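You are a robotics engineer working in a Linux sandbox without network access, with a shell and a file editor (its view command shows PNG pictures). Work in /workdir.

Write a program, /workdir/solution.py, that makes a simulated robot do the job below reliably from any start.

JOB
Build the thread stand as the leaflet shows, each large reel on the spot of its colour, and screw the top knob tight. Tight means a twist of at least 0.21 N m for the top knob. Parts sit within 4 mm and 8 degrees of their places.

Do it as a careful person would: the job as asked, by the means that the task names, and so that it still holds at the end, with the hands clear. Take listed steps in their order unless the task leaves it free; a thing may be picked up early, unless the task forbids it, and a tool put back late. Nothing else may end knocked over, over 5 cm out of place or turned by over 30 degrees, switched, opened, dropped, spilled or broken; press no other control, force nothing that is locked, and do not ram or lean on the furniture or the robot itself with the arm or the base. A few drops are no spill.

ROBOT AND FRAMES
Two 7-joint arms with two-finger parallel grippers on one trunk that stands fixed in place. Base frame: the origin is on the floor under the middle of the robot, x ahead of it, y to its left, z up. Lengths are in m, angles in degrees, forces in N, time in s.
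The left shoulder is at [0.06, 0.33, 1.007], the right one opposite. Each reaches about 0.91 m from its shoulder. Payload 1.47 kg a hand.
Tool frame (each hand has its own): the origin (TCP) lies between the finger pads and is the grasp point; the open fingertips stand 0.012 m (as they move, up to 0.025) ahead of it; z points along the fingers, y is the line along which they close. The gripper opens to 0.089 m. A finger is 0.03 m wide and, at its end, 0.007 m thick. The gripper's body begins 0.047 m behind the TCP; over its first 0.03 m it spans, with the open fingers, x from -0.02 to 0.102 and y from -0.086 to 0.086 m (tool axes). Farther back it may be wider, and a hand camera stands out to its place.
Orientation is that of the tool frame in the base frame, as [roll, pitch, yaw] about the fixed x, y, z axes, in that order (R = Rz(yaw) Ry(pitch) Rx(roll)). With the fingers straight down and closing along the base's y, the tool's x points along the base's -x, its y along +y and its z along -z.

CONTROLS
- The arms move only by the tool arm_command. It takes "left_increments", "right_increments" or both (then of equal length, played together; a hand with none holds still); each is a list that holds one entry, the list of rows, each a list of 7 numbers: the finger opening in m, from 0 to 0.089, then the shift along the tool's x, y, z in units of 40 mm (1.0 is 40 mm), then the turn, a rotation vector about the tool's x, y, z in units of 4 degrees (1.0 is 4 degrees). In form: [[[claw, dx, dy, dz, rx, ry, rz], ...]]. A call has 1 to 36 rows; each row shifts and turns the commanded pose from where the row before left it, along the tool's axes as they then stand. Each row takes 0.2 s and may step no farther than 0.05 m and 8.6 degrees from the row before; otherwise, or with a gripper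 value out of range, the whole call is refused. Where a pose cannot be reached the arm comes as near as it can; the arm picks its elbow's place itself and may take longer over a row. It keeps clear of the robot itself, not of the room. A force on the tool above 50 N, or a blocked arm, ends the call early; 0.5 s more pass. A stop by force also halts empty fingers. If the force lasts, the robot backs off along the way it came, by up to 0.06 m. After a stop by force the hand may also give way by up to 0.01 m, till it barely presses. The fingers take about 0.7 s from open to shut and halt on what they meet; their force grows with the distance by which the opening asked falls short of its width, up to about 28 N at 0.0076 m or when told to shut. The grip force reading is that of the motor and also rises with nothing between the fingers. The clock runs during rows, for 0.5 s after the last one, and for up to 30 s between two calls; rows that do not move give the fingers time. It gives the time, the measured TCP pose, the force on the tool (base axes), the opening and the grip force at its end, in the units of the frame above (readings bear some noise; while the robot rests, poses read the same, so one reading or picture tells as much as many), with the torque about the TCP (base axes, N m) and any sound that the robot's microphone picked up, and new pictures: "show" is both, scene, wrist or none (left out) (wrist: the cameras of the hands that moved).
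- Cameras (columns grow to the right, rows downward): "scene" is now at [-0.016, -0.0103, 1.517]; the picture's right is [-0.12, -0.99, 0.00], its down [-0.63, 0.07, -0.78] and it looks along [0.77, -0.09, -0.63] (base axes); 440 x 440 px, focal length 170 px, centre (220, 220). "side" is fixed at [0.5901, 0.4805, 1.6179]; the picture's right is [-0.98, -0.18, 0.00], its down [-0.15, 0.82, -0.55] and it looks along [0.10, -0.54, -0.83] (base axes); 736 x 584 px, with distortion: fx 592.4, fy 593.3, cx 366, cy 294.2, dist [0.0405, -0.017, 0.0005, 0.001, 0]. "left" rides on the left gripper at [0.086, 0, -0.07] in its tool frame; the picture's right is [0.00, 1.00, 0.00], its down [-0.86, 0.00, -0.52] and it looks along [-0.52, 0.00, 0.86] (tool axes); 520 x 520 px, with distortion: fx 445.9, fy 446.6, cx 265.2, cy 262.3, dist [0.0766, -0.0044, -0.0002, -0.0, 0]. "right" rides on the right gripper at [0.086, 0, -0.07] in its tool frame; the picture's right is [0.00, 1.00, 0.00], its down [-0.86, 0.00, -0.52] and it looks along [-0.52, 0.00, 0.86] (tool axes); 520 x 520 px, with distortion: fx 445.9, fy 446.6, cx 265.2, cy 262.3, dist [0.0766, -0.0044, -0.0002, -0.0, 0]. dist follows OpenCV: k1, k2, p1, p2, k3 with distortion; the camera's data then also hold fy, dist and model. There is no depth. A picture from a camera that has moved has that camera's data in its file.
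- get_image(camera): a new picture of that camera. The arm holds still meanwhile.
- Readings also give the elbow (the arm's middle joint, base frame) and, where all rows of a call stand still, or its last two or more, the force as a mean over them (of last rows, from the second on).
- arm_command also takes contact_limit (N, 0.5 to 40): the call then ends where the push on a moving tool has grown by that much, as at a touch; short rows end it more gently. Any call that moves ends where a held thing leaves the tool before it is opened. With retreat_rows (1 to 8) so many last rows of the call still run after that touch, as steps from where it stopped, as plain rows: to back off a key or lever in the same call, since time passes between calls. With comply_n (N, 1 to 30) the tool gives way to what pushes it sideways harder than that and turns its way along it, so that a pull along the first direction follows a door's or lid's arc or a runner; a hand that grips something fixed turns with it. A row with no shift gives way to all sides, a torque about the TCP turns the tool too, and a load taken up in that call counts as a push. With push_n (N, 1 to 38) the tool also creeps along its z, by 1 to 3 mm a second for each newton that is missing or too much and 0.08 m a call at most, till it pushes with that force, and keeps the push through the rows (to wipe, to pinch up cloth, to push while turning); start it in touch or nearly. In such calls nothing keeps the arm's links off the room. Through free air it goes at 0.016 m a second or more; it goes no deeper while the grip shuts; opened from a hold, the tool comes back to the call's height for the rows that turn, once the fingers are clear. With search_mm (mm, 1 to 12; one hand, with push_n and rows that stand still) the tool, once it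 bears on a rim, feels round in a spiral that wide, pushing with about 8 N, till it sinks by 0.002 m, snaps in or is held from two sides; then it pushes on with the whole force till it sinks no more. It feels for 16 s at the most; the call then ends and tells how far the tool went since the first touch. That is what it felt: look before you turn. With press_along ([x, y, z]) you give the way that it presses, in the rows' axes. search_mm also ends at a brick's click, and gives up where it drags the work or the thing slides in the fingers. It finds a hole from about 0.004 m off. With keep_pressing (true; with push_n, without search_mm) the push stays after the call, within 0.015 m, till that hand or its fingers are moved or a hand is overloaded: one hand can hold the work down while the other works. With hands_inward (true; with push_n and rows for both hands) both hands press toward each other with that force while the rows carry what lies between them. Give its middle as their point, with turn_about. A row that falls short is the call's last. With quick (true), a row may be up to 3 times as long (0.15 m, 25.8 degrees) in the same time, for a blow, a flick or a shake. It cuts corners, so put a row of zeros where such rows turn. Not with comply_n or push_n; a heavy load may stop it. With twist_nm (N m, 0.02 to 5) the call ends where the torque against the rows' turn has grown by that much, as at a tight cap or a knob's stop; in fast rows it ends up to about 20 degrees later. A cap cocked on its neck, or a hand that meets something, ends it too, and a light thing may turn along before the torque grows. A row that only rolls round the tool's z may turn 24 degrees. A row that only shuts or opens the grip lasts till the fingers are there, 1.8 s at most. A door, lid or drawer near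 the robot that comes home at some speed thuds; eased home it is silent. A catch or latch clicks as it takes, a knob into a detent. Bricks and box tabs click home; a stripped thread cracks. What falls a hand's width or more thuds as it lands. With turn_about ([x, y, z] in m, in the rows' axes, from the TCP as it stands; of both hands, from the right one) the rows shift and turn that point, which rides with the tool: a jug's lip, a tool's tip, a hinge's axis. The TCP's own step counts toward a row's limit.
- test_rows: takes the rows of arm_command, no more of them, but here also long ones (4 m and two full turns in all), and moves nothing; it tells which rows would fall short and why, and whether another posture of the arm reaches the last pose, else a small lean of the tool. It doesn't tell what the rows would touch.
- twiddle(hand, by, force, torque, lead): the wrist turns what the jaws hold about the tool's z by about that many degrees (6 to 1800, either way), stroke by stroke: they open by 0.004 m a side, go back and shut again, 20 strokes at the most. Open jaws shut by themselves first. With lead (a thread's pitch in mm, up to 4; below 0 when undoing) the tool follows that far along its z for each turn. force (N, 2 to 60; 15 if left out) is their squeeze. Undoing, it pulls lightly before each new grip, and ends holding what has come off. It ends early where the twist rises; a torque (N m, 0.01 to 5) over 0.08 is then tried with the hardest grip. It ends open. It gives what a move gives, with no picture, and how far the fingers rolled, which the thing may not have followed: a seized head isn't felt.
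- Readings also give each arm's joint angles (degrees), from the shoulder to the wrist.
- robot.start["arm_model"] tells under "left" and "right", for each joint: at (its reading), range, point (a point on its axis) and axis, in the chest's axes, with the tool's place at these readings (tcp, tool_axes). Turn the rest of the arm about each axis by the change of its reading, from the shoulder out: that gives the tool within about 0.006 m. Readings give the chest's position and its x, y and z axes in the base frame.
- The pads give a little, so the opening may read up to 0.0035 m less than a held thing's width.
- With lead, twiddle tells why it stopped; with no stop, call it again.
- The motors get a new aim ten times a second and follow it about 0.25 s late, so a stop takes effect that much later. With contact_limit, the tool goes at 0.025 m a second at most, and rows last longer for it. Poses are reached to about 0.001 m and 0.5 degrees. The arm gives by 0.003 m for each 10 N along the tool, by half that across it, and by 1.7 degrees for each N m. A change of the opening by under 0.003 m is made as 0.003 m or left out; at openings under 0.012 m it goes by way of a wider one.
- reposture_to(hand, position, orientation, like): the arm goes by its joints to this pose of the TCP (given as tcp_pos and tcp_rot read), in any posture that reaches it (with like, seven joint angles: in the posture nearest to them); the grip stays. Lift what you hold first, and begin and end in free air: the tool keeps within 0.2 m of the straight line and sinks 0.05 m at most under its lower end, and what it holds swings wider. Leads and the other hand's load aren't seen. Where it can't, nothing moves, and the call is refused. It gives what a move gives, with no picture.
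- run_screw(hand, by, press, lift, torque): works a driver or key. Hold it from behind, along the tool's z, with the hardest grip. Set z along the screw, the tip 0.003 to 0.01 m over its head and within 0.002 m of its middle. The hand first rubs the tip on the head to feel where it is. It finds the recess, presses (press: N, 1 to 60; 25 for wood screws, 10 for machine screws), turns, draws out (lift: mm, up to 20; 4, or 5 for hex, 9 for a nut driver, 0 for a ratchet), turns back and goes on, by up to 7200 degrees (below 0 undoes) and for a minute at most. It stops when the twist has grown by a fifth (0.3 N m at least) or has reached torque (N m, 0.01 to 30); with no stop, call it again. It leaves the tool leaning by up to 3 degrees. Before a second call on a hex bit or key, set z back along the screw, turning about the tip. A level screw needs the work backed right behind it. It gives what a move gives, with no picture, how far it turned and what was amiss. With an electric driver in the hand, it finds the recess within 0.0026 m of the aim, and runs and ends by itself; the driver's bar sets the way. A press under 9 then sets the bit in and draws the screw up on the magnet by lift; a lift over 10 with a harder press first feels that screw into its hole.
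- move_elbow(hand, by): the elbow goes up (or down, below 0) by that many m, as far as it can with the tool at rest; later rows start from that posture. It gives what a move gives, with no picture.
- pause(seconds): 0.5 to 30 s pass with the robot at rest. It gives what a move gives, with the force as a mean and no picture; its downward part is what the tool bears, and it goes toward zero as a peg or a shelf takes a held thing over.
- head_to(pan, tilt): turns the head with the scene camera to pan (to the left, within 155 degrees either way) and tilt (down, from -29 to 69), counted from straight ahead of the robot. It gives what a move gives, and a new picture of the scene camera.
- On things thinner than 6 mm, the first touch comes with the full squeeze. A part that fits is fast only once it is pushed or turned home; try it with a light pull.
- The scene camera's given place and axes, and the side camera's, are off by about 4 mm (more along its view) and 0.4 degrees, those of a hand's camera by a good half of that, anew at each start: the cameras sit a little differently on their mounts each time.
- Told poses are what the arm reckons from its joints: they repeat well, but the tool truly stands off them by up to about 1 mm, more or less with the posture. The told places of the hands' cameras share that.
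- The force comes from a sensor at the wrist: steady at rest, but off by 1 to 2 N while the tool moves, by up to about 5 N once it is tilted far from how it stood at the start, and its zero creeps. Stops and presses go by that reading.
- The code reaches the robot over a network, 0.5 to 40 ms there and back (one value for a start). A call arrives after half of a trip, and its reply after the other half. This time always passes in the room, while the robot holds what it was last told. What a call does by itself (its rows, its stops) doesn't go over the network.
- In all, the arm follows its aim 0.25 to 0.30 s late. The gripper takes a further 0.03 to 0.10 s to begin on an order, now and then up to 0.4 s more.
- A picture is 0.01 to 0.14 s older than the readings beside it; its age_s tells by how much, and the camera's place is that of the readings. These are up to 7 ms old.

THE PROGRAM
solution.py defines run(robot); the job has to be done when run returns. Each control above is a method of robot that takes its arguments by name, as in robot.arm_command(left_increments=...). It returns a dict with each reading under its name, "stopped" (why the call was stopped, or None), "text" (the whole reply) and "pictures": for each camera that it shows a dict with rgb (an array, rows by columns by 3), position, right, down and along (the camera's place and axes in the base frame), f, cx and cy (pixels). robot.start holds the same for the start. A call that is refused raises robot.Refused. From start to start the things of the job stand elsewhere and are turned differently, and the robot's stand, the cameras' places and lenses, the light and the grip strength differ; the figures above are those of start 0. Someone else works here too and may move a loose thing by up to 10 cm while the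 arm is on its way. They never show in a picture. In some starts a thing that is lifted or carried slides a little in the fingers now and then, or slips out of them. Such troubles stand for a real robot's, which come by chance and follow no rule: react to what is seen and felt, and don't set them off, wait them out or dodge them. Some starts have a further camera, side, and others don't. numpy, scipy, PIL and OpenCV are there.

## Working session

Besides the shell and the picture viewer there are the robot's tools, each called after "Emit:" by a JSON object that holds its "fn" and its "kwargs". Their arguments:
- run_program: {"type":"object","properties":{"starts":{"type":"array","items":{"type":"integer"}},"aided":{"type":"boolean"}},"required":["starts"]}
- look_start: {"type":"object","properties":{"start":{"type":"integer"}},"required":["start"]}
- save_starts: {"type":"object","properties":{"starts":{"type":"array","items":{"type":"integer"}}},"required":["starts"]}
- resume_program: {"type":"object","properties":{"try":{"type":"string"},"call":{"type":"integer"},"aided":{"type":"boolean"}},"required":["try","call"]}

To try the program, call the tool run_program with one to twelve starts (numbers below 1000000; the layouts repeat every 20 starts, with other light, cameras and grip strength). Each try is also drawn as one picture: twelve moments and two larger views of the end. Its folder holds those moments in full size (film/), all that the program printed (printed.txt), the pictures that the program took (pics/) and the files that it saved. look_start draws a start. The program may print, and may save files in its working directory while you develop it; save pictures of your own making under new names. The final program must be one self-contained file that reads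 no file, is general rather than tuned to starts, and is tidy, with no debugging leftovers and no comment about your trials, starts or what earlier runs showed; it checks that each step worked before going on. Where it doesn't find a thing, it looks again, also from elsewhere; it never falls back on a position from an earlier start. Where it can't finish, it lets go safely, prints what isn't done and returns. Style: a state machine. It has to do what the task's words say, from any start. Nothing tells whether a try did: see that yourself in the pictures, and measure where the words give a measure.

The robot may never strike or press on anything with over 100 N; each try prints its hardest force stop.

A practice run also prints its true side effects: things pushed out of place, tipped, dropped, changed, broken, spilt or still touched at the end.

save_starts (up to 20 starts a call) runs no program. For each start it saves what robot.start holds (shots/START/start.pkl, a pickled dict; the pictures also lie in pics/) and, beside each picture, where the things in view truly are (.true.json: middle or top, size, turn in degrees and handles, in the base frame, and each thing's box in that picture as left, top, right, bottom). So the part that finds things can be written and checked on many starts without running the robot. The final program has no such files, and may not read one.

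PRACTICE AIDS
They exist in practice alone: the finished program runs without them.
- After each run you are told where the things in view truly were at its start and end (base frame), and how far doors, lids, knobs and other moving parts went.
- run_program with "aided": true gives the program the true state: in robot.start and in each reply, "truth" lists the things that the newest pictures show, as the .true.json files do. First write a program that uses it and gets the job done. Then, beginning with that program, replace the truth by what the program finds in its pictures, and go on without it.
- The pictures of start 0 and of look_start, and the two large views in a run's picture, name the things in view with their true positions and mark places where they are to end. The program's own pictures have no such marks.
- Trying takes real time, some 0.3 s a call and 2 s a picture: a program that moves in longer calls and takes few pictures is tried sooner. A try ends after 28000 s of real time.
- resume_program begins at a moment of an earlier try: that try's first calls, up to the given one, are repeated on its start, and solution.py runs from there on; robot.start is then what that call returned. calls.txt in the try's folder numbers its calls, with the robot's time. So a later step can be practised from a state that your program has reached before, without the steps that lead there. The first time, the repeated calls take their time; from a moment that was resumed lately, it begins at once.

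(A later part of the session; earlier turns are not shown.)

```bash
cd /workdir; cat src/e_plan.py
```

```text
# ---------------------------------------------------------------- planning
# A pitch is the angle between a held part's axis and the line of the fingers.  At SIGHT_PITCH the camera
# looks straight down the bore.

SIGHT_PITCH = 47
PITCHES = np.array([wrap(pitch + quarter) for quarter in (0, 90, 180, 270) for pitch in (0, 20, 35, SIGHT_PITCH, 57, 70)])
LEAST_TILT, MOST_TILT = -45, 60
HEADINGS = np.arange(-150.0, 151, 15)
PLAY = 12 * MM                          # how much wider than a part the fingers open
OVER_BOARD, OVER_PARTS = 12 * MM, 22 * MM   # how high a part is carried
CRUISE, ALOFT = 125 * MM, 280 * MM      # how high over the board an empty hand goes by rows, and by its joints
REGRASP_COST, COST_PER_METRE = 6, 10


def anchor(shape, pitch, shallow):
    """Where in the tool's frame the middle of a part's foot is to lie.  The fingers take the end that is nearer
    to the hand; a shallow grip keeps them off the board beside a lying part."""
    sin, cos = np.sin(np.radians(pitch)), np.cos(np.radians(pitch))
    axis, across = np.array([sin, 0, -cos]), np.array([cos, 0, sin])
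    corners = np.array([(x, 0, fingertip(shape.grip)) for x in (-15 * MM, 15 * MM)])
    if cos > -0.01:
        along = (corners @ axis).min() + shape.depth - shape.height
    else:
        along = (corners @ axis).max() - shape.depth
    aside = 10 * MM * abs(sin)
    if shallow:
        aside = max(aside, (corners @ across * np.sign(sin)).max() - shape.grip / 2 + 3 * MM)
    return along * axis + aside * np.sign(sin) * across


def stances_at(thing, headings, pitch, foot):
    """The stances with these headings in which thing has this pitch and its foot at this place in the hand."""
    axis = thing.pose.axis
    lean = np.degrees(np.arctan2(polar(1, headings) @ axis[:2], axis[2]))
    stances = np.c_[np.zeros((len(headings), 3)), headings, wrap(pitch - lean)]
    stances[:, :3] = thing.pose.p - tool_axes(stances) @ foot
    return stances


def standoff(thing):
    """How far above its grip the hand is clear of the part."""
    return 45 * MM if thing.tilt > 20 else thing.shape.depth + 20 * MM


def pitch_of(grip):
    return bearing((-grip.axis[2], grip.axis[0]))


@dataclass
class Move:
    """One errand of one arm: the part, the pitch to take it at, the pose or the seat that it is to have, the
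    stance that the hand is making for, and the side from which it takes the part by its ends, if it does."""
    arm: Arm
    thing: Thing
    pitch: float
    goal: Thing
    stance: np.ndarray
    side: int = 0
    lowerings: int = 0


class Planner:
    """Chooses grasps and routes; it sees the things as upright pillars and the hand as balls."""

    def __init__(self, scene, arms):
        self.scene, self.arms = scene, arms

    def floor(self, arm, stances, balls, things, margin, level=None):
        """For each stance, the least height of the TCP at which the balls and the forearm are clear."""
        wrist = arm.wrist(stances)[:, None]
        forearm = wrist + unit(arm.shoulder - wrist) * np.arange(0, 0.25, 0.06)[:, None]
        centres = np.concatenate([stances[:, None, :3] + balls[:, :3] @ tool_axes(stances).transpose(0, 2, 1), forearm], 1)
        radii = np.r_[balls[:, 3], np.full(forearm.shape[1], 48 * MM)]
        least = np.tile((level or self.scene.level) + radii, (len(stances), 1))
        for x, y, top, radius in (pillar for thing in things for pillar in thing):
            apart = np.maximum(np.hypot(centres[..., 0] - x, centres[..., 1] - y) - radius - margin, 0)
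            least = np.where(apart < radii, np.maximum(least, top + np.sqrt(np.abs(radii ** 2 - apart ** 2))), least)
        return stances[:, 2] + (least - centres[..., 2]).max(1)

    def rate(self, arm, site, stances, without, spare=0.0):
        """The cost of each stance for taking or leaving the part at site; infinite where it can't be had."""
        shape = site.shape
        lift = np.maximum(self.lift(site), self.scene.level + CRUISE - stances[:, 2])
        stretch = np.maximum(arm.stretch(stances), arm.stretch(raised(stances, lift))) + spare
        cost = (np.maximum(stretch - 0.59, 0) / 0.04) ** 2 + np.abs(stances[:, 3] - bearing(site.middle - arm.shoulder)) / 60
        cost[(stretch > FULL_STRETCH) | (stances[:, 4] < LEAST_TILT) | (stances[:, 4] > MOST_TILT)] = np.inf
        failures = sum((np.abs(stances - stance) < (0.02, 0.02, 0.06, 20, 8)).all(1) for stance in arm.failed)
        cost += np.where(failures > 1, np.inf, REGRASP_COST * failures)
        own = [pillar for pillar in site.pillars() if site.tilt < 10 and
               (length(pillar[:2] - site.pose.p[:2]) > 20 * MM or pillar[3] > shape.grip)]
        pillars = [own] + [thing.pillars() for thing in self.scene.others(*without)
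                           if length((thing.middle - site.middle)[:2]) < 0.4]
        balls = np.unique(np.r_[hand_balls(shape.grip), hand_balls(shape.grip + PLAY)], axis=0)
        level = min(self.scene.level, site.middle[2] - shape.radius * (site.tilt > 45) - shape.middle[2] * (site.tilt <= 45))
        clear = np.flatnonzero(np.isfinite(cost))
        for margin, penalty in ((1.5 * MM, np.inf), (5 * MM, 1.5), (10 * MM, 0.5)):
            free = self.floor(arm, stances[clear], balls, pillars, margin, level) < stances[clear, 2] - MM
            cost[clear[~free]] += penalty
            clear = clear[free]
        return cost

    @staticmethod
    def headings(site):
        """The headings at which the fingers close square to the part."""
        if site.lying or site.leaning:
            along = wrap(bearing(site.pose.axis) + np.array([0, 180.0]))
            askew = np.abs(polar(1, HEADINGS + 90) @ site.pose.axis[:2])
            return along if site.lying else np.r_[along, HEADINGS[askew < 0.12]]
        if site.kind.startswith('lying'):
            return np.array([site.pose.yaw])
        if site.kind == 'base':
            return wrap(site.pose.yaw + np.arange(0, 360.0, 90))
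        return HEADINGS

    def lift(self, site):
        """How far above site the hand has to get with the part."""
        if site.seat:
            return self.scene.one(site.seat.carrier).pose.p[2] + site.seat.tip + OVER_PARTS - site.pose.p[2]
        return standoff(site)

    def holds(self, site, *without, spare=0.0):
        """The cost of the best stance at site, and that stance, for each arm and pitch."""
        stances = np.array([stances_at(site, self.headings(site), pitch, anchor(site.shape, pitch, site.tilt > 20))
                            for pitch in PITCHES])
        cost = np.array([self.rate(arm, site, stances.reshape(-1, 5), without, spare) for arm in self.arms])
        cost = cost.reshape(len(self.arms), *stances.shape[:2])
        if site.seat:
            cost += np.abs(PITCHES - SIGHT_PITCH)[:, None] / (5 if site.seat.on_post else 25) * (site.kind != 'knob')
            cost[:, (PITCHES != 0) & (site.kind == 'knob')] = np.inf
        return cost.min(2), stances[np.arange(len(PITCHES)), cost.argmin(2)]

    def strain(self, arm, start, end, site):
        """The strain on the joints in carrying a part from start to end at site, and in leaving it there."""
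        low, hover = start + 0.6 * (end - start), raised(end, self.lift(site))
        low[2] = start[2] + OVER_BOARD
        path = [start, low, raised(low, max(hover[2] - low[2], 0)), hover, end, self.aloft(arm, end)]
        beyond = max(arm.stretch(np.linspace(path[:-1], path[1:], 12)).max() - FULL_STRETCH, 0) / (4 * MM)
        if arm.held:
            return beyond + arm.linkage.strain(arm.joints, path)
        return beyond + arm.linkage.strain(arm.upright(start), [self.aloft(arm, start), *path])

    def spots(self, thing):
        """Free places on the board for thing, the nearest first."""
        scene = self.scene
        low, high = scene.outline.min(0), scene.outline.max(0)
        grid = np.stack(np.meshgrid(*(np.arange(a, b, 20 * MM) for a, b in zip(low, high))), -1).reshape(-1, 2)
        grid = grid[scene.room(grid, scene.others(thing)) > thing.shape.bound + 8 * MM]
        grid = [xy for xy in grid if scene.inland(xy) > (thing.shape.bound if thing.tilt > 20 else thing.shape.radius)]
        return sorted(grid, key=lambda xy: length(xy - thing.middle[:2]))

    def cheapest(self, thing, sites, costs, side=0):
        """The best move to one of these sites, given the costs from there on for each site, arm and pitch.
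        Either end of a reversible part that lies on its side may become its top."""
        ways = [Thing(thing.kind, thing.pose)] + [thing.flipped()] * (thing.lying and thing.kind in REVERSIBLE)
        start, grasps = map(np.array, zip(*(self.holds(way.handle(side), thing) for way in ways)))
        total, least, move = start[:, None] + costs, np.inf, None
        for way, site, arm, pitch in zip(*np.unravel_index(total.argsort(axis=None)[:25], total.shape)):
            if total[way, site, arm, pitch] < least:
                ends = grasps[way, arm, pitch], self.holds(sites[site].handle(side), thing)[1][arm, pitch]
                cost = total[way, site, arm, pitch] + self.strain(self.arms[arm], *ends, sites[site])
                if cost < least:
                    least, move = cost, Move(self.arms[arm], thing, PITCHES[pitch], sites[site], ends[0], side)
                    thing.pose = ways[way].pose
        return move

    def next_move(self, thing, goal):
        """The first move that takes thing toward goal: straight there if one grip serves, else by way of the board."""
        end = self.holds(goal, thing)[0]
        move = self.cheapest(thing, [goal], end[None]) if thing.tilt < 20 else None
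        spots = [] if move else self.spots(thing)
        if not spots:
            return move
        sites = [Thing.resting(thing.kind, xy, self.scene.level, np.eye(3)) for xy in spots[:60] + spots[60::4]]
        sites += [Thing.resting(thing.kind, xy, self.scene.level, turn('z', yaw) @ turn('y', 90))
                  for xy in spots[:12:3] + spots[12::len(spots) // 16 + 1] for yaw in range(0, 360, 30) if thing.tilt > 20]
        costs = np.array([self.holds(site, thing, spare=8 * MM)[0] for site in sites])
        away = COST_PER_METRE * np.array([[length((site.middle - other.middle)[:2]) for other in (thing, goal)] for site in sites])
        to_go = (costs + end).min((1, 2)) + away[:, 1] / 2 + np.array([np.inf if site.lying else 0 for site in sites])
        for _ in range(3):
            onward = (costs + to_go[:, None, None]).min(0)
            to_go = np.minimum(to_go, (costs + onward).min((1, 2)) + REGRASP_COST)
        to_go = (to_go + away[:, 0])[:, None, None]
        move = self.cheapest(thing, sites, costs + to_go)
        for side in (90, -90) * thing.lying:
            if not move:
                costs = [self.holds(site.handle(side), thing)[0] if site.lying else end + np.inf for site in sites]
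                move = self.cheapest(thing, sites, costs + to_go, side)
        return move

    def seating_move(self, seats):
        """The next move for these seats: the nearest part first, to the farthest seat that takes it."""
        scene = self.scene
        parts = sorted((thing for thing in scene.loose if thing.kind in [seat.kind for seat in seats]),
                       key=lambda thing: length((thing.middle - scene.base.pose.p)[:2]))
        for thing in parts:
            goals = [Thing(seat.kind, scene.seat_pose(seat), seat) for seat in seats if seat.kind == thing.kind]
            for goal in sorted(goals, key=lambda goal: -length(goal.pose.p[:2])):
                fallen = [other for other in scene.loose if other is not thing and other.middle[2] > goal.pose.p[2]]
                move = scene.room(goal.pose.p[:2], fallen) > goal.shape.radius and self.next_move(thing, goal)
                if move:
                    return move
        return self.freeing_move(parts[0])

    def can_take(self, thing, *without):
        sides = (0, 90, -90) if thing.lying else (0,)
        return any(np.isfinite(self.holds(thing.handle(side), thing, *without)[0]).any() for side in sides)

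    def freeing_move(self, thing):
        """A move that takes the stand, or a loose neighbour, away from a part that is hemmed in."""
        scene, crowded = self.scene, np.array([thing.middle[:2], self.scene.base.pose.p[:2]])
        neighbours = [other for other in scene.others(thing, *scene.stand) if scene.room(crowded[0], [other]) < 0.08]
        clearing = self.clearing_move(neighbours, crowded)
        if clearing and self.can_take(thing, *neighbours):
            return clearing
        return self.drawing_move(away_from=thing) or clearing

    def clearing_move(self, things, places):
        """A move that takes one of these things away from these places."""
        for thing in things:
            spots = [xy for xy in self.spots(thing)
                     if np.linalg.norm(places - xy, axis=1).min() > BASE_RADIUS + thing.shape.radius + 30 * MM]
            for xy in spots[:30:5]:
                move = self.next_move(thing, Thing.resting(thing.kind, xy, self.scene.level, np.eye(3)))
                if move:
                    return move
        return None

    def frees(self, thing, place):
        """Whether thing could be taken if the stand were at this place."""
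        base, here = self.scene.base, self.scene.base.pose
        farther = length(place - thing.middle[:2]) - length((here.p - thing.middle)[:2])
        self.scene.move_stand(here, Pose(np.r_[place, here.p[2]], here.R))
        free = farther > 30 * MM and self.can_take(thing)
        self.scene.move_stand(base.pose, here)
        return free

    def drawing_move(self, away_from=None):
        """The move that slides the stand to where its knob is in reach, or one that clears the way for that."""
        scene, places = self.scene, self.stand_places()
        if away_from:
            places = (option for option in places[::5] if self.frees(away_from, option[0]))
        place, in_the_way = next(iter(places), (None, None))
        if place is None:
            return None
        if in_the_way:
            return self.clearing_move(in_the_way, np.linspace(scene.base.pose.p[:2], place, 5))
        handle = max((thing for thing in scene.stand if thing is scene.base or thing.seat.on_post),
                     key=lambda thing: thing.pose.p[2])
        goal = Thing(handle.kind, handle.pose.shifted(np.r_[place - scene.base.pose.p[:2], 0]))
        cost, grasps = self.holds(handle, handle)
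        cost = cost + self.holds(goal, *scene.stand)[0] + np.abs(PITCHES - SIGHT_PITCH) / 25
        arm, pitch = np.unravel_index(cost.argmin(), cost.shape)
        return Move(self.arms[arm], handle, PITCHES[pitch], goal, grasps[arm, pitch]) if np.isfinite(cost).any() else None

    def putting_back(self, arm):
        """A move that stands what the arm holds on a free spot nearby."""
        by_its_ends = abs(arm.grip.axis[1]) > 0.5
        for xy in [] if by_its_ends else self.spots(arm.held)[:40]:
            goal = Thing.resting(arm.held.kind, xy, self.scene.level, np.eye(3))
            stance = self.placing_stance(arm, goal)
            if stance is not None:
                return Move(arm, arm.held, pitch_of(arm.grip), goal, stance)
        return None

    def placing_stance(self, arm, goal):
        """The best stance for leaving at goal what the arm holds, as it lies in the fingers now."""
        held, headings = arm.held, self.headings(goal)
        if goal.seat and held.shape.period:
            headings = wrap(arm.stance_of(arm.pose)[3] + goal.pose.yaw - held.pose.yaw + np.arange(0, 360, 90))
        stances = stances_at(goal, headings, pitch_of(arm.grip), arm.grip.p)
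        cost = self.rate(arm, goal, stances, [held])
        for i in np.flatnonzero(cost < cost.min() + 5):
            cost[i] += self.strain(arm, arm.stance, stances[i], goal)
        return stances[cost.argmin()] if np.isfinite(cost).any() else None

    def screwing_stretch(self, centres):
        """How far the nearer arm has to stretch to screw the knob onto a stand at each of these places."""
        height = self.scene.level + STUD_TOP + OVER_PARTS + anchor(SHAPES['knob'], 0, False)[2]
        stances = np.c_[centres, np.tile((height, 0, 0), (len(centres), 1))]
        return np.min([arm.stretch(stances) for arm in self.arms], axis=0)

    def stand_places(self):
        """The places for the stand at which the knob is in reach, the best first, each with the things in the way."""
        scene, here = self.scene, self.scene.base.pose.p[:2]
        steps = np.arange(-0.3, 0.3, 5 * MM)
        places = here + np.stack(np.meshgrid(steps, steps), -1).reshape(-1, 2)
        places = places[self.screwing_stretch(places) < FULL_STRETCH - 15 * MM]
        overhang = np.array([max(BASE_RADIUS - 10 * MM - scene.inland(xy), 0) for xy in places])
        places, overhang = places[overhang < BASE_RADIUS / 3], overhang[overhang < BASE_RADIUS / 3]
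        way = np.linspace(here, places, 8)[1:]
        room = np.array([scene.room(way, [thing]).min(0) for thing in scene.loose] + [np.ones(len(places))]) - BASE_RADIUS
        cost = (100 * (room < 8 * MM).sum(0) + np.maximum(0.04 - room.min(0), 0) / 0.02 + overhang / 0.01
                + self.screwing_stretch(places) / 0.03 + np.linalg.norm(places - here, axis=1) / 0.1)
        return [(places[i], list(itertools.compress(scene.loose, room[:, i] < 8 * MM))) for i in cost.argsort()]

    def lookout(self, point, distance, headings=HEADINGS, tilts=(CAMERA_TILT, 40, 50, 60), arms=None):
        """An arm and a stance in which its camera looks at point from this far, if there is one."""
        stances = np.array([(0, 0, 0, heading, tilt) for heading in headings for tilt in tilts], float)
        axes = tool_axes(stances)
        sight = axes @ (turn('y', -CAMERA_TILT) @ UP)
        stances[:, :3] = point - distance * sight - axes @ CAMERA_PLACE
        options = []
        for arm in arms or self.arms:
            free = arm.stretch(stances) < FULL_STRETCH - 5 * MM
            if self.scene.level:
                pillars = [thing.pillars() for thing in self.scene.things]
                free &= self.floor(arm, stances, hand_balls(WIDE_OPEN), pillars, 20 * MM) < stances[:, 2] - 20 * MM
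            cost = (np.abs(stances[:, 4] - tilts[0]) / 20 + np.abs(stances[:, 3] - bearing(point - arm.shoulder)) / 60
                    + arm.stretch(stances) / 0.2 + 0.5 * arm.resting)
            options += [(c, arm, stance) for c, stance in zip(cost[free], stances[free])]
        return min(options, key=lambda option: option[0], default=(0, None, None))[1:]

    def part_floor(self, arm, stances, pillars):
        """For each stance, the least height of the TCP at which the held part is carried."""
        shape, axes = arm.held.shape, tool_axes(stances)
        ends = stances[:, None, :3] + arm.grip.carry([(0, 0, 0), shape.middle, UP * shape.top]) @ axes.transpose(0, 2, 1)
        bottom = ends[..., 2].min(1) - shape.radius * np.linalg.norm((axes @ arm.grip.axis)[:, :2], axis=1)
        apart = np.linalg.norm(ends[:, :, None, :2] - pillars[:, :2], axis=-1).min(1) - pillars[:, 3] - shape.radius
        under = np.where(apart < 12 * MM, pillars[:, 2] + OVER_PARTS, self.scene.level + OVER_BOARD)
        return stances[:, 2] - bottom + under.max(1)

    def aloft(self, arm, stance, spare=0.0):
        """The nearest stance with the same turn of the hand that is high above all things and in reach."""
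        if not self.scene.level:
            return stance
        inward = np.r_[unit((arm.shoulder - stance[:3])[:2]), 0, 0, 0]
        stances = raised(stance, max(self.scene.level + ALOFT - stance[2], 0)) + np.outer(np.arange(0, 0.3, 0.01), inward)
        return stances[np.argmax(arm.stretch(stances) < max(FULL_STRETCH - spare, arm.stretch(stances).min() + MM))]

    def route(self, arm, end, to_stand=False):
        """Stances that lead to above end.  An empty hand keeps high; a part is carried low, and over free board."""
        scene, start = self.scene, arm.stance
        pillars = [thing.pillars() for thing in scene.others(arm.held)]
        balls = hand_balls(arm.gap if arm.held else max(arm.gap, arm.opening))
        aside = np.r_[polar(1, bearing(end - start) + 90), 0, 0, 0]
        bends = itertools.product(((0.5, 0.5), (0.1, 0.1), (0.9, 0.9), (0.1, 0.9)), (-0.12, -0.08, -0.04, 0.04, 0.08, 0.12))
        options = []
        for shares, swerve in [((0.5, 0.5), 0), *bends]:
            knots = np.array([start, *(start + share * (end - start) + swerve * aside for share in shares), end])
            gone = np.r_[0, np.cumsum(np.linalg.norm(np.diff(knots[:, :2], axis=0), axis=1) + 1e-6)]
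            count = int(max(gone[-1] / (18 * MM if arm.held else 29 * MM), length((end - start)[3:]) / 7.4)) + 2
            path = np.linspace(start, end, count)
            path[:, :2] = np.transpose([np.interp(np.linspace(0, gone[-1], count), gone, k) for k in knots.T[:2]])
            if arm.held:
                least = np.maximum(self.floor(arm, path, balls, pillars, 8 * MM) + 5 * MM,
                                   self.part_floor(arm, path, np.concatenate(pillars)))
                near = np.linalg.norm(path[:, :2] - scene.base.pose.p[:2], axis=1) < BASE_RADIUS
                least = np.maximum(least, end[2] * (near & to_stand))
            elif scene.level:
                least = np.maximum(self.floor(arm, path, balls, pillars, 20 * MM) + 20 * MM, path[:, 2])
                least = np.maximum(least, (scene.level + CRUISE) * (gone[-1] > 0.05))
            else:
                least = path[:, 2].copy()
            least = np.maximum(least, np.maximum(np.r_[least[1:], end[2]], np.r_[start[2], least[:-1]]))
            path[:, 2] = np.minimum(np.maximum.accumulate(least), np.maximum.accumulate(least[::-1])[::-1])
            cost = 1000 * max(arm.stretch(path).max() - FULL_STRETCH - 3 * MM, 0)
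            if arm.held:
                off_board = np.array([scene.inland(xy) < 0 for xy in path[:, :2]])
                over_parts = scene.room(path[:, :2], scene.others(arm.held, *scene.stand)) < arm.held.shape.radius + 10 * MM
                cost += gone[-1] * np.mean(1 + (path[:, 2] - scene.level) / 0.03 + 8 * off_board + 6 * over_parts)
            options.append((cost, list(path)))
            if not cost:
                break
        return min(options, key=lambda option: option[0])[1]

    def go(self, arm, end, to_stand=False):
        """Takes the hand to end; it comes to rest above end before it goes down."""
        path = self.route(arm, end, to_stand)
        arm.move(path)
        if path[-1][2] > end[2] + 0.5 * MM:
            arm.move([end])
```

```bash
cd /workdir; grep -v "joints allow" runs/013_start133/log.txt | sed -n '448,486p' | cut -c1-260; cat work/t49.py; ls runs/013_start133/*align* | tail -5
```

```text
== grasp t504 left small(603.2,-263.9,749.0;t0.1 y0) pitch35 -> small reel 2 small(665.7,157.7,861.9;t0.0 y-0)
   #323 t505 cpu0.1 w2 arm_com l n2  -> p(599.3,-259.9,832.7) r(-179.8,-35.2,-45.0) gap40.0 F(2.0,-1.9,-2.2) T(0.12,0.08,0.02) J(48,56,-1,70,-4,19,6) 
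   #324 t507 cpu0.0 w5 arm_com l n9 {'contact_limit': 4} -> p(599.6,-259.6,792.2) r(-179.8,-35.2,-45.1) gap40.0 F(2.1,-1.5,-2.0) T(0.08,0.12,-0.01) J(48,60,-1,69,-4,16,7) 
   #325 t509 cpu0.0 w10 arm_com l n2  -> p(599.5,-259.7,792.4) r(179.9,-34.9,-44.9) gap28.1 F(2.7,-1.6,-1.0) T(0.07,0.06,-0.02) J(48,60,-0,68,-4,16,6) 
== carry t509 left small(603.4,-263.7,749.0;t0.1 y0) pitch35 -> small reel 2 small(665.7,157.7,861.9;t0.0 y-0)
   #327 t517 cpu0.0 w21 arm_com l n35  -> p(661.6,161.8,958.8) r(-179.6,-35.0,-60.0) gap27.6 F(1.7,-1.8,-2.3) T(0.08,0.10,-0.02) J(-38,25,53,108,12,33,-60) 
== align t517 left small(664.7,157.0,915.4;t0.3 y-15) pitch35 -> small reel 2 small(665.7,157.7,861.9;t0.0 y-0)
   #328 pic left cpu0.0
      fit small(664.7,157.0,915.4;t0.3 y-15) -> (663.3,158.9,913.5;t1.0 y-15) s0.66 n161 v0.79
      fit small(658.1,165.1,911.2;t14.1 y-14) -> (658.2,165.0,911.8;t14.1 y-14) s0.69 n132 v0.77
      fit small(658.9,164.5,911.5;t12.5 y-14) -> (658.7,164.6,911.6;t12.9 y-14) s0.71 n134 v0.77
      fit small(658.9,164.3,911.5;t12.1 y-14) -> (658.9,164.5,911.6;t12.5 y-14) s0.70 n132 v0.77
      fit small(662.6,159.5,902.8;t0.5 y-15) -> (662.6,159.5,903.0;t0.4 y-15) s0.68 n145 v0.79
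      fit small(659.1,165.4,911.6;t13.6 y-14) -> (659.0,165.3,911.8;t13.7 y-14) s0.71 n138 v0.77
      fit small(657.4,167.7,911.5;t18.5 y-13) -> (657.2,166.8,911.9;t17.5 y-13) s0.73 n136 v0.76
      fit tier(665.2,109.8,846.9;t0.0 y-1) -> (665.3,110.1,847.8;t0.0 y-0) s0.79 n224 v0.60
   #329 t520 cpu1.6 w7 arm_com l n3  -> p(665.2,159.8,971.0) r(-179.9,-35.5,-59.9) gap27.6 F(1.3,-1.9,-2.5) T(0.07,0.03,0.01) J(-38,25,54,106,12,35,-60) 
   #330 t520 cpu0.0 w4 arm_com l n2  -> p(664.2,159.9,970.6) r(-179.9,-35.5,-59.9) gap27.6 F(1.7,-1.5,-2.5) T(0.02,0.07,-0.04) J(-38,25,54,107,12,35,-60) 
   #331 pic left cpu0.0
      fit small(665.3,157.0,914.8;t0.4 y-15) -> (665.5,157.4,914.6;t0.7 y-15) s0.58 n127 v0.80
      fit small(660.8,163.4,923.1;t14.0 y-14) -> (660.8,163.3,924.0;t14.2 y-14) s0.66 n127 v0.77
      fit small(659.6,165.7,923.9;t18.7 y-13) -> (659.3,165.4,924.3;t18.5 y-13) s0.69 n125 v0.74
      fit small(662.3,162.0,923.2;t10.6 y-14) -> (662.2,162.1,923.2;t10.7 y-14) s0.66 n130 v0.75
      fit small(661.4,164.0,913.4;t12.6 y-14) -> (661.6,163.9,913.8;t12.5 y-14) s0.67 n112 v0.74
      fit small(665.5,157.4,915.3;t0.4 y-15) -> (665.5,157.3,915.1;t0.4 y-15) s0.60 n128 v0.79
      fit small(665.3,157.5,914.9;t0.2 y-15) -> (665.5,157.4,914.7;t0.7 y-15) s0.60 n129 v0.80
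      fit tier(665.3,110.1,846.9;t0.0 y-0) -> (665.5,110.3,848.4;t0.0 y-0) s0.80 n221 v0.61
   #332 t523 cpu1.5 w6 arm_com l n2  -> p(665.4,159.3,971.0) r(-179.9,-34.6,-59.8) gap27.6 F(1.5,-1.9,-2.1) T(0.12,0.07,-0.01) J(-37,25,52,106,11,36,-59) 
== lower t523 left small(666.3,157.5,915.0;t0.2 y-15) pitch35 -> small reel 2 small(665.8,157.3,861.9;t0.0 y-0)
   #333 t526 cpu0.0 w12 arm_com l n13 {'contact_limit': 4} -> p(665.3,159.4,937.2) r(-179.9,-34.6,-59.8) gap27.6 F(1.6,-1.2,-1.4) T(0.03,0.07,-0.03) J(-35,28,51,108,10,31,-60) STOP stopped in row 10 (left hand): the force on the tool changed by as much as was 
   #334 t527 cpu0.0 w11 arm_com l n6 {'contact_limit': 7} -> p(665.9,159.4,936.8) r(-180.0,-34.6,-59.8) gap27.6 F(1.5,-1.5,-1.8) T(0.01,0.07,-0.04) J(-35,28,51,108,10,31,-60) STOP stopped in row 3 (left hand): the force on the tool changed by as much as was as
== release t527 left small(666.7,157.6,880.8;t0.3 y-15) pitch35 -> small reel 2 small(665.8,157.3,861.9;t0.0 y-0)
   #335 t528 cpu0.0 w10 arm_com l n2  -> p(665.1,159.4,937.0) r(-180.0,-34.6,-59.8) gap39.5 F(1.5,-1.6,-2.4) T(0.03,0.05,-0.02) J(-35,28,51,108,10,31,-60) 
   #337 t529 cpu0.0 w3 arm_com l n3  -> p(665.1,159.2,978.0) r(-180.0,-34.6,-59.8) gap39.5 F(1.4,-1.6,-2.2) T(0.06,0.06,-0.01) J(-37,24,52,105,12,37,-58) 
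   #338 pic left cpu0.0
      fit tier(665.2,109.2,846.9;t0.0 y-1) -> (665.6,109.2,848.5;t0.0 y-1) s0.75 n211 v0.61
      fit small(666.2,156.2,861.9;t0.0 y-15) -> (666.4,151.5,864.1;t0.0 y-15) s0.12 n17 v0.98
== choose t529 left small(666.2,156.2,861.9;t0.0 y-15) pitch35 -> small reel 2 small(665.8,157.3,861.9;t0.0 y-0)
== survey t529 
"""short stops in lower: believed height at release over the goal"""
import re,glob,os
for f in sorted(glob.glob('runs/01[0-9]_*/log.txt')):
    L=[l for l in open(f) if 'joints allow' not in l]
    for i,l in enumerate(L):
        m=re.match(r'== release t(\d+) (\w+) (\w+)\(([-\d.]+),([-\d.]+),([-\d.]+);t([\d.]+).*pitch(-?\d+) -> (.*?) ?\w+\(([-\d.]+),([-\d.]+),([-\d.]+)',l)
        if m and m[3]!='knob' and float(m[6])-float(m[12])>4 and float(m[7])<20:
            j=max(k for k in range(i) if L[k].startswith('== lower') or L[k].startswith('== shift'))
            gaps=re.findall(r'gap([\d.]+)',''.join(L[j-6:i])); 
            nxt=[x for x in L[i+1:i+12] if 'fit '+m[3] in x]
            print(f[5:-8],'t'+m[1],m[2],m[3],'pitch',m[8],'seat' if m[9] else 'board','short %.1f'%(float(m[6])-float(m[12])),'calls',i-j-1,'search' if 'search' in ''.join(L[j:i]) else '',gaps[-3:],nxt[0].split(')')[-1].strip() if nxt else '')
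runs/013_start133/p0309_align.pkl
runs/013_start133/p0328_align.pkl
runs/013_start133/p0331_align.pkl
runs/013_start133/p0367_align.pkl
runs/013_start133/p0388_align.pkl
```

```bash
cd /workdir; cat work/t33.py; sed -n 1,140p src/a_shapes.py | grep -n -i -E "depth|Shape\(|shape" | head -40
```

```text
import sys,re,glob
for run in sys.argv[1:]:
  for f in sorted(glob.glob('/workdir/runs/%s_start*/log.txt'%run)):
    L=open(f).read().split('\n'); out=[]
    for i,l in enumerate(L):
        if l.startswith('== align') and not any(x.startswith('== lower') for x in L[max(0,i-4):i]):
            kind=l.split()[4].split('(')[0]; fits=[]
            for m in L[i+1:i+25]:
                if m.strip().startswith('fit '+kind+'('): fits.append(m)
                elif fits and ('arm_com' in m or '==' in m): break
            if not fits: continue
            num=lambda s:[float(x) for x in re.findall(r'-?\d+\.?\d*',s)]
            a=num(fits[0].split('->')[0]); best=max(fits,key=lambda m:float(re.search(r' s([\d.]+)',m).group(1))); b=num(best.split('->')[1])
            if abs(b[2]-a[2])>3.5 or b[3]>4: out.append('%s dz%.0f t%.0f s%.2f'%(kind,b[2]-a[2],b[3],b[5]))
    print(f.split('/')[-2],'SLIPS',open(f).read().count('left the tool'),out)
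3:The hand cameras find each part by fitting its known shape to the edges in a picture.  A planner picks
126:class Shape:
131:    down to depth under its height.
135:                 height=0.0, face=0.0, grip=0.0, depth=0.0):
```

```bash
cd /workdir; sed -n 120,260p src/a_shapes.py; python work/t33.py 011 012 013 | cut -c1-250
```

```text
def label(z, inner, outer, material, at=(0.0, 0.0)):
    return [(*at, z, inner, outer, MATERIALS.index(material))]


class Shape:
    """Convex solids along z, less a through bore, with flat rings of paint on their faces.

    face is the height of the outline that shows best from above, tell are the materials by whose colour it
    is known, period is the turn after which it looks the same, and the fingers take it by its width grip,
    down to depth under its height.
    """

    def __init__(self, solids, bore=0.0, square_bore=False, paint=(), tell=(), period=0,
                 height=0.0, face=0.0, grip=0.0, depth=0.0):
        self.solids = np.array(solids, float)
        self.bore, self.square_bore, self.paint, self.period = bore, square_bore, list(paint), period
        self.top = self.solids[:, 3].max()
        self.height = height or self.top
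        self.face = face or self.top
        self.radius = (np.hypot(*self.solids[:, :2].T) + self.solids[:, 4:6].max(1)).max()
        self.grip, self.depth = grip or 2 * self.radius, depth
        self.tell = [MATERIALS.index(m) for m in tell]
        self.middle = UP * (self.top + self.solids[:, 2].min()) / 2
        self.bound = np.hypot(self.radius * (1 + 0.42 * self.solids[:, 6].max()), self.top - self.middle[2])
        self.rims, self.pillars = self._rims(), self._pillars()

    def _pillars(self):
        """Upright cylinders (x, y, top, radius) that together hold the shape."""
        x, y, _, top, r0, r1, box, _ = self.solids.T
        pillars = np.unique(np.c_[x, y, top, np.where(box, np.hypot(r0, r1), np.maximum(r0, r1))], axis=0)
        return np.array([p for p in pillars if ((pillars[:, :2] == p[:2]) & (pillars[:, 2:] >= p[2:])).all(1).sum() == 1])

    def _rims(self):
        """Outlines (x, y, z, half width in x and in y, is_box) that do not depend on the point of view."""
        rims = [(x, y, z, *((r0, r1) if box else (r, r)), box)
                for x, y, z0, z1, r0, r1, box, _ in self.solids for z, r in ((z0, r0), (z1, r1))]
        rims += [(x, y, z, r, r, 0) for x, y, z, inner, outer, _ in self.paint for r in (inner, outer) if r]
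        if self.bore:
            rims += [(0, 0, z, self.bore, self.bore, self.square_bore) for z in (0, self.height)]
        return np.unique(np.round(rims, 6), axis=0)

    def outline(self, eye, step):
        """Points and tangents along all edges as seen from eye, the hidden ones included."""
        points, tangents = [], []

        def line(a, b):
            n = max(1, int(length(b - a) / step))
            points.append(a + (b - a) * ((np.arange(n) + 0.5) / n)[:, None])
            tangents.append(np.tile(unit(b - a), (n, 1)))

        corners = np.array([(1, 1), (-1, 1), (-1, -1), (1, -1), (1, 1)])
        for x, y, z, r, across, box in self.rims:
            if box:
                for a, b in zip(corners, corners[1:]):
                    line(np.r_[(x, y) + a * (r, across), z], np.r_[(x, y) + b * (r, across), z])
            else:
                a = np.linspace(0, 360, int(np.clip(2 * np.pi * r / step, 12, 160)), endpoint=False)
                points.append(np.c_[(x, y) + polar(r, a), np.full(len(a), z)])
                tangents.append(np.c_[polar(1, a + 90), np.zeros(len(a))])
        for x, y, z0, z1, r0, r1, box, _ in self.solids:
            if box:
                for a in corners[:4]:
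                    line(np.r_[(x, y) + a * (r0, r1), z0], np.r_[(x, y) + a * (r0, r1), z1])
                continue
            toward = eye[:2] - (x, y)
            graze = (r0 + (r1 - r0) * (eye[2] - z0) / (z1 - z0)) / max(length(toward), 1e-9)
            if abs(graze) < 1:
                for side in (-1, 1):
                    a = bearing(toward) + side * np.degrees(np.arccos(graze))
                    line(np.r_[(x, y) + polar(r0, a), z0], np.r_[(x, y) + polar(r1, a), z1])
        return np.concatenate(points), np.concatenate(tangents)

    @staticmethod
    def _passage(solids, eye, rays):
        """Where the rays enter and leave the side walls of each solid."""
        x, y, z0, z1, r0, r1, box = solids.T[:7, :, None]
        ox, oy, (dx, dy, dz) = eye[0] - x, eye[1] - y, rays.T
        slope = (r1 - r0) / (z1 - z0)
        radius = r0 + slope * (eye[2] - z0)
        a = dx * dx + dy * dy - (slope * dz) ** 2 + 1e-15
        b = ox * dx + oy * dy - slope * dz * radius
        root = b * b - a * (ox * ox + oy * oy - radius * radius)
        half = np.sqrt(np.maximum(root, 0))
        enter, leave = (-b - half) / a, (-b + half) / a
        enter = np.where((a < 0) & (slope * dz < 0), -np.inf, np.where(root < 0, np.inf, enter))
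        leave = np.where((a < 0) & (slope * dz > 0), np.inf, leave)
        if box.any():
            dx, dy = dx + 1e-12, dy + 1e-12
            span_x, span_y = r0 / np.abs(dx), r1 / np.abs(dy)
            enter = np.where(box, np.maximum(-ox / dx - span_x, -oy / dy - span_y), enter)
            leave = np.where(box, np.minimum(-ox / dx + span_x, -oy / dy + span_y), leave)
        return enter, leave

    def cast(self, eye, rays):
        """Depth, material and surface normal of what each ray meets first, and whether that is in the bore."""
        wall, leave = self._passage(self.solids, eye, rays)
        faces = (self.solids[:, 2:4].T[:, :, None] - eye[2]) / (rays[:, 2] + 1e-12)
        enter, leave = np.maximum(wall, faces.min(0)), np.minimum(leave, faces.max(0))
        in_bore = np.zeros(enter.shape, bool)
        if self.bore:
            bore = np.array([[0, 0, 0, 1, self.bore, self.bore, self.square_bore]], float)
            bore_in, bore_out = self._passage(bore, eye, rays)
            in_bore = (enter > bore_in) & (enter < bore_out)
            enter = np.where(in_bore, bore_out, enter)
        enter = np.where((enter < leave) & (enter > 0), enter, np.inf)
        first = enter.argmin(0), np.arange(len(rays))
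        depth, solid, in_bore = enter[first], self.solids[first[0]], in_bore[first]
        hit = eye + rays * np.minimum(depth, 9)[:, None]
        flat = ~in_bore & (depth > wall[first])
        lean = np.where(in_bore | (solid[:, 6] > 0), 0, (solid[:, 4] - solid[:, 5]) / (solid[:, 3] - solid[:, 2]))
        normal = unit(np.c_[unit(hit[:, :2] - solid[:, :2]) * np.where(in_bore, -1, 1)[:, None], lean])
        normal[flat] = -np.sign(rays[flat, 2:]) * UP
        material = solid[:, 7].astype(int)
        for x, y, z, inner, outer, paint in self.paint:
            r = np.hypot(hit[:, 0] - x, hit[:, 1] - y)
            material[flat & (np.abs(hit[:, 2] - z) < 1e-5) & (r > inner) & (r < outer)] = paint
        return depth, material, normal, in_bore


def reel_shape(radius, height, bore, depth, material):
    solids = (turned([(0, radius), (3, radius)], 'birch')
              + turned([(3, radius - 1.2), (height - 3, radius - 1.2)], material)
              + turned([(height - 3, radius), (height, radius - 0.2)], 'birch'))
    paint = [ring for z in (0, height * MM) for ring in
             label(z, (bore + 1.15) * MM, (radius - 2.4) * MM, material) + label(z, 0, (bore + 0.4) * MM, 'walnut')]
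    return Shape(solids, bore * MM, paint=paint, tell=[material], depth=depth * MM)


SHAPES = {colour: reel_shape(18, 50, 4.4, 25, colour) for colour in SPOT_COLOURS}
SHAPES['small'] = reel_shape(14, 34, 3.9, 21, 'cream')
SHAPES['column'] = Shape(
    turned([(0, 15), (8, 15), (10, 13.5), (16, 15), (59, 15), (65, 13.5), (67, 15), (75, 15)], 'post'),
    9 * MM, tell=['post'], depth=30 * MM)
SHAPES['tier'] = Shape(
    turned([(0, 65.7), (15, 65.7)], 'wood') + turned([(15, 16.2), (38, 16.2)], 'wood')
    + [s for at in TIER_PEGS for s in peg(TIER_TOP, TIER_PEG_TOP, at)],
    6.3 * MM, square_bore=True, tell=['wood'], period=90, height=38 * MM, face=TIER_TOP, grip=33 * MM, depth=19 * MM)
SHAPES['cushion'] = Shape(
    turned([(0, 26), (10, 27)], 'wood')
011_start100 SLIPS 0 ['black dz-12 t7 s0.85', 'column dz-5 t1 s0.88', 'tier dz-6 t0 s0.89']
011_start101 SLIPS 0 []
011_start102 SLIPS 0 []
011_start103 SLIPS 1 []
011_start104 SLIPS 0 []
011_start105 SLIPS 0 []
011_start106 SLIPS 1 ['small dz-4 t1 s0.75']
011_start107 SLIPS 2 []
011_start108 SLIPS 3 ['knob dz2 t90 s0.75']
011_start109 SLIPS 1 []
011_start110 SLIPS 0 ['small dz-4 t1 s0.78']
011_start111 SLIPS 0 []
012_start112 SLIPS 1 ['tier dz-7 t0 s0.89']
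012_start113 SLIPS 0 []
012_start114 SLIPS 0 []
012_start115 SLIPS 0 []
012_start116 SLIPS 0 ['knob dz-13 t3 s0.81']
012_start117 SLIPS 0 []
012_start118 SLIPS 1 ['column dz-10 t0 s0.93']
012_start119 SLIPS 0 []
012_start120 SLIPS 0 ['green dz3 t15 s0.82', 'black dz-12 t5 s0.91', 'small dz-4 t0 s0.80', 'cushion dz-11 t1 s0.91']
012_start121 SLIPS 0 ['small dz-4 t0 s0.72']
012_start122 SLIPS 8 ['column dz-10 t2 s0.87', 'cushion dz-10 t0 s0.96', 'knob dz-12 t0 s0.72']
012_start123 SLIPS 0 []
013_start124 SLIPS 0 ['small dz-4 t11 s0.66', 'small dz-2 t14 s0.65']
013_start125 SLIPS 0 ['small dz-4 t8 s0.72']
013_start126 SLIPS 1 ['yellow dz0 t6 s0.78', 'small dz-2 t13 s0.73', 'small dz-3 t15 s0.69']
013_start127 SLIPS 0 ['small dz-3 t11 s0.79']
013_start128 SLIPS 0 ['small dz0 t89 s0.74', 'small dz0 t25 s0.44', 'small dz-3 t14 s0.69']
013_start129 SLIPS 0 []
013_start130 SLIPS 0 ['green dz-12 t0 s0.89', 'black dz-0 t90 s0.70', 'tier dz-6 t0 s0.84', 'small dz-3 t12 s0.68', 'small dz-3 t13 s0.76', 'knob dz-12 t1 s0.85']
013_start131 SLIPS 0 ['small dz-2 t84 s0.57']
013_start132 SLIPS 0 ['small dz-4 t12 s0.72']
013_start133 SLIPS 0 ['yellow dz0 t8 s0.89', 'small dz-4 t18 s0.73']
013_start134 SLIPS 2 ['green dz0 t90 s0.87', 'small dz-2 t17 s0.70', 'small dz-3 t14 s0.75', 'knob dz4 t90 s0.84']
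013_start135 SLIPS 0 ['small dz-2 t13 s0.70', 'small dz-2 t18 s0.67']
```

```bash
cd /workdir; cat work/t48.py; cat work/t47.py; cat work/ed.py
```

```text
"""planner coverage for fallen parts: t48.py seed0 count"""
import sys; sys.path.insert(0,'/workdir/work')
from dev import *
st=pickle.load(open(sorted(glob.glob('/workdir/shots/*/start.pkl'))[0],'rb'))
class R: start=st
def make(seed):
    rng=np.random.default_rng(seed); sc=Scene(); sc.level=Z0; T=truth(); sc.add(sorted(T,key=lambda t:t.kind!='base'))
    sc.widen_board(np.array([(.571,-.477),(.571,.379),(.91,.379),(.91,-.477)]))
    sc.base.pose=Pose(np.array([.665+rng.normal(0,.004),-.07+rng.normal(0,.005),Z0]))
    order=['green','yellow','red','black','blue','column','tier','small','small','small','small','cushion','knob']
    k=rng.choice([0,1,2,3,4,5,5,7,8,9,10,11,12])
    pick=lambda kind:min([t for t in sc.loose if t.kind==kind],key=lambda t:length(t.middle-sc.base.middle))
    for kind in order[:k]:
        t=pick(kind); s=[s for s in sc.open_seats()[0] if s.kind==kind][0]; t.pose,t.seat=sc.seat_pose(s),s
    t=pick(order[k]); home=t.middle[:2]
    while True:
        xy=sc.base.pose.p[:2]+polar(rng.uniform(.115,.19),bearing(home-sc.base.pose.p[:2])+rng.normal(0,45))
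        n=Thing.resting(t.kind,xy,Z0,turn('z',rng.uniform(-180,180))@turn('y',90))
        if sc.inland(xy)>.012 and (sc.room(n.pillars()[:,:2],sc.others(t))-n.shape.radius*.9>0).all(): break
    t.pose=n.pose
    return sc,t
if __name__=='__main__':
  for seed in ([int(a) for a in sys.argv[2:]] if sys.argv[1]=='s' else range(int(sys.argv[1]),int(sys.argv[1])+int(sys.argv[2]))):
    sc,t=make(seed); P=Planner(sc,[Arm(R,'left'),Arm(R,'right')]); d=desc(t); out=[]; w=time.time(); gap=(sc.room(t.pillars()[:,:2],[sc.base])-t.shape.radius).min()
    for _ in range(8):
        m=P.seating_move(sc.open_seats()[0]) if t.kind not in REELS else P.seating_move([s for s in sc.open_seats()[0] if s.kind==t.kind]) if False else None
        if t.kind in REELS:
            seats=[s for s in sc.open_seats()[0] if s.kind==t.kind]; lo=Scene.loose
            m=P.next_move(t,Thing(t.kind,sc.seat_pose(seats[0]),seats[0])) or P.freeing_move(t)
        if not m: out.append('STUCK'); break
        if m.thing in sc.stand: sc.move_stand(m.thing.pose,m.goal.pose); out.append('draw(%.0f,%.0f)'%tuple(sc.base.pose.p[:2]*1e3)); continue
        m.thing.pose,m.thing.seat=m.goal.pose,m.goal.seat
        out.append(('seat' if m.goal.seat else 'lay' if m.goal.lying else 'stand')+('' if m.thing is t else ':'+m.thing.kind)+('S' if m.side else ''))
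        if t.seat: break
    print(seed,d,'gap%.0f'%(gap*1e3),' '.join(out),'%.0fs'%(time.time()-w),flush=True)
"""plan for the END scene of a log: t47.py log"""
import sys,re; sys.path.insert(0,'/workdir/work')
from dev import *
st=pickle.load(open(sorted(glob.glob('/workdir/shots/*/start.pkl'))[0],'rb'))
class R: start=st
def scene_of(line):
    sc=Scene(); sc.level=Z0; seats={s.kind:s for step in LEAFLET for s in step}
    for k,x,y,z,t,yaw in re.findall(r"(\w+)\(([-\d.]+),([-\d.]+),([-\d.]+);t([\d.]+) y([-\d]+)\)",line):
        x,y,z,t,yaw=map(float,(x,y,z,t,yaw)); th=Thing(k,Pose(np.array([x,y,z])*MM,turn('z',yaw)@turn('y',t)))
        if t<5 and z>765 and k in seats: th.seat=seats[k]
        sc.add([th])
    sc.widen_board(np.array([(.571,-.477),(.571,.379),(.91,.379),(.91,-.477)]))
    return sc
if __name__=='__main__':
    sc=scene_of([l for l in open(sys.argv[1]) if l.startswith('END')][0])
    P=Planner(sc,[Arm(R,'left'),Arm(R,'right')]); w=time.time()
    t=[t for t in sc.loose if t.toppled][0]; print(desc(t))
    for side in (0,90,-90):
        for way in (t,t.flipped()):
            print(side,np.round(P.holds(way.handle(side),t)[0],1).tolist())
    m=P.seating_move(sc.open_seats()[0]); print(m and (m.arm.side,desc(m.thing),m.pitch,m.side,desc(m.goal),np.round(m.stance,3)),time.time()-w)
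def edit(p,*pairs):
    p='/workdir/'+p; s=open(p).read()
    for a,b in zip(pairs[::2],pairs[1::2]):
        assert s.count(a)==1,(p,s.count(a),a)
        s=s.replace(a,b)
    open(p,'w').write(s)
```

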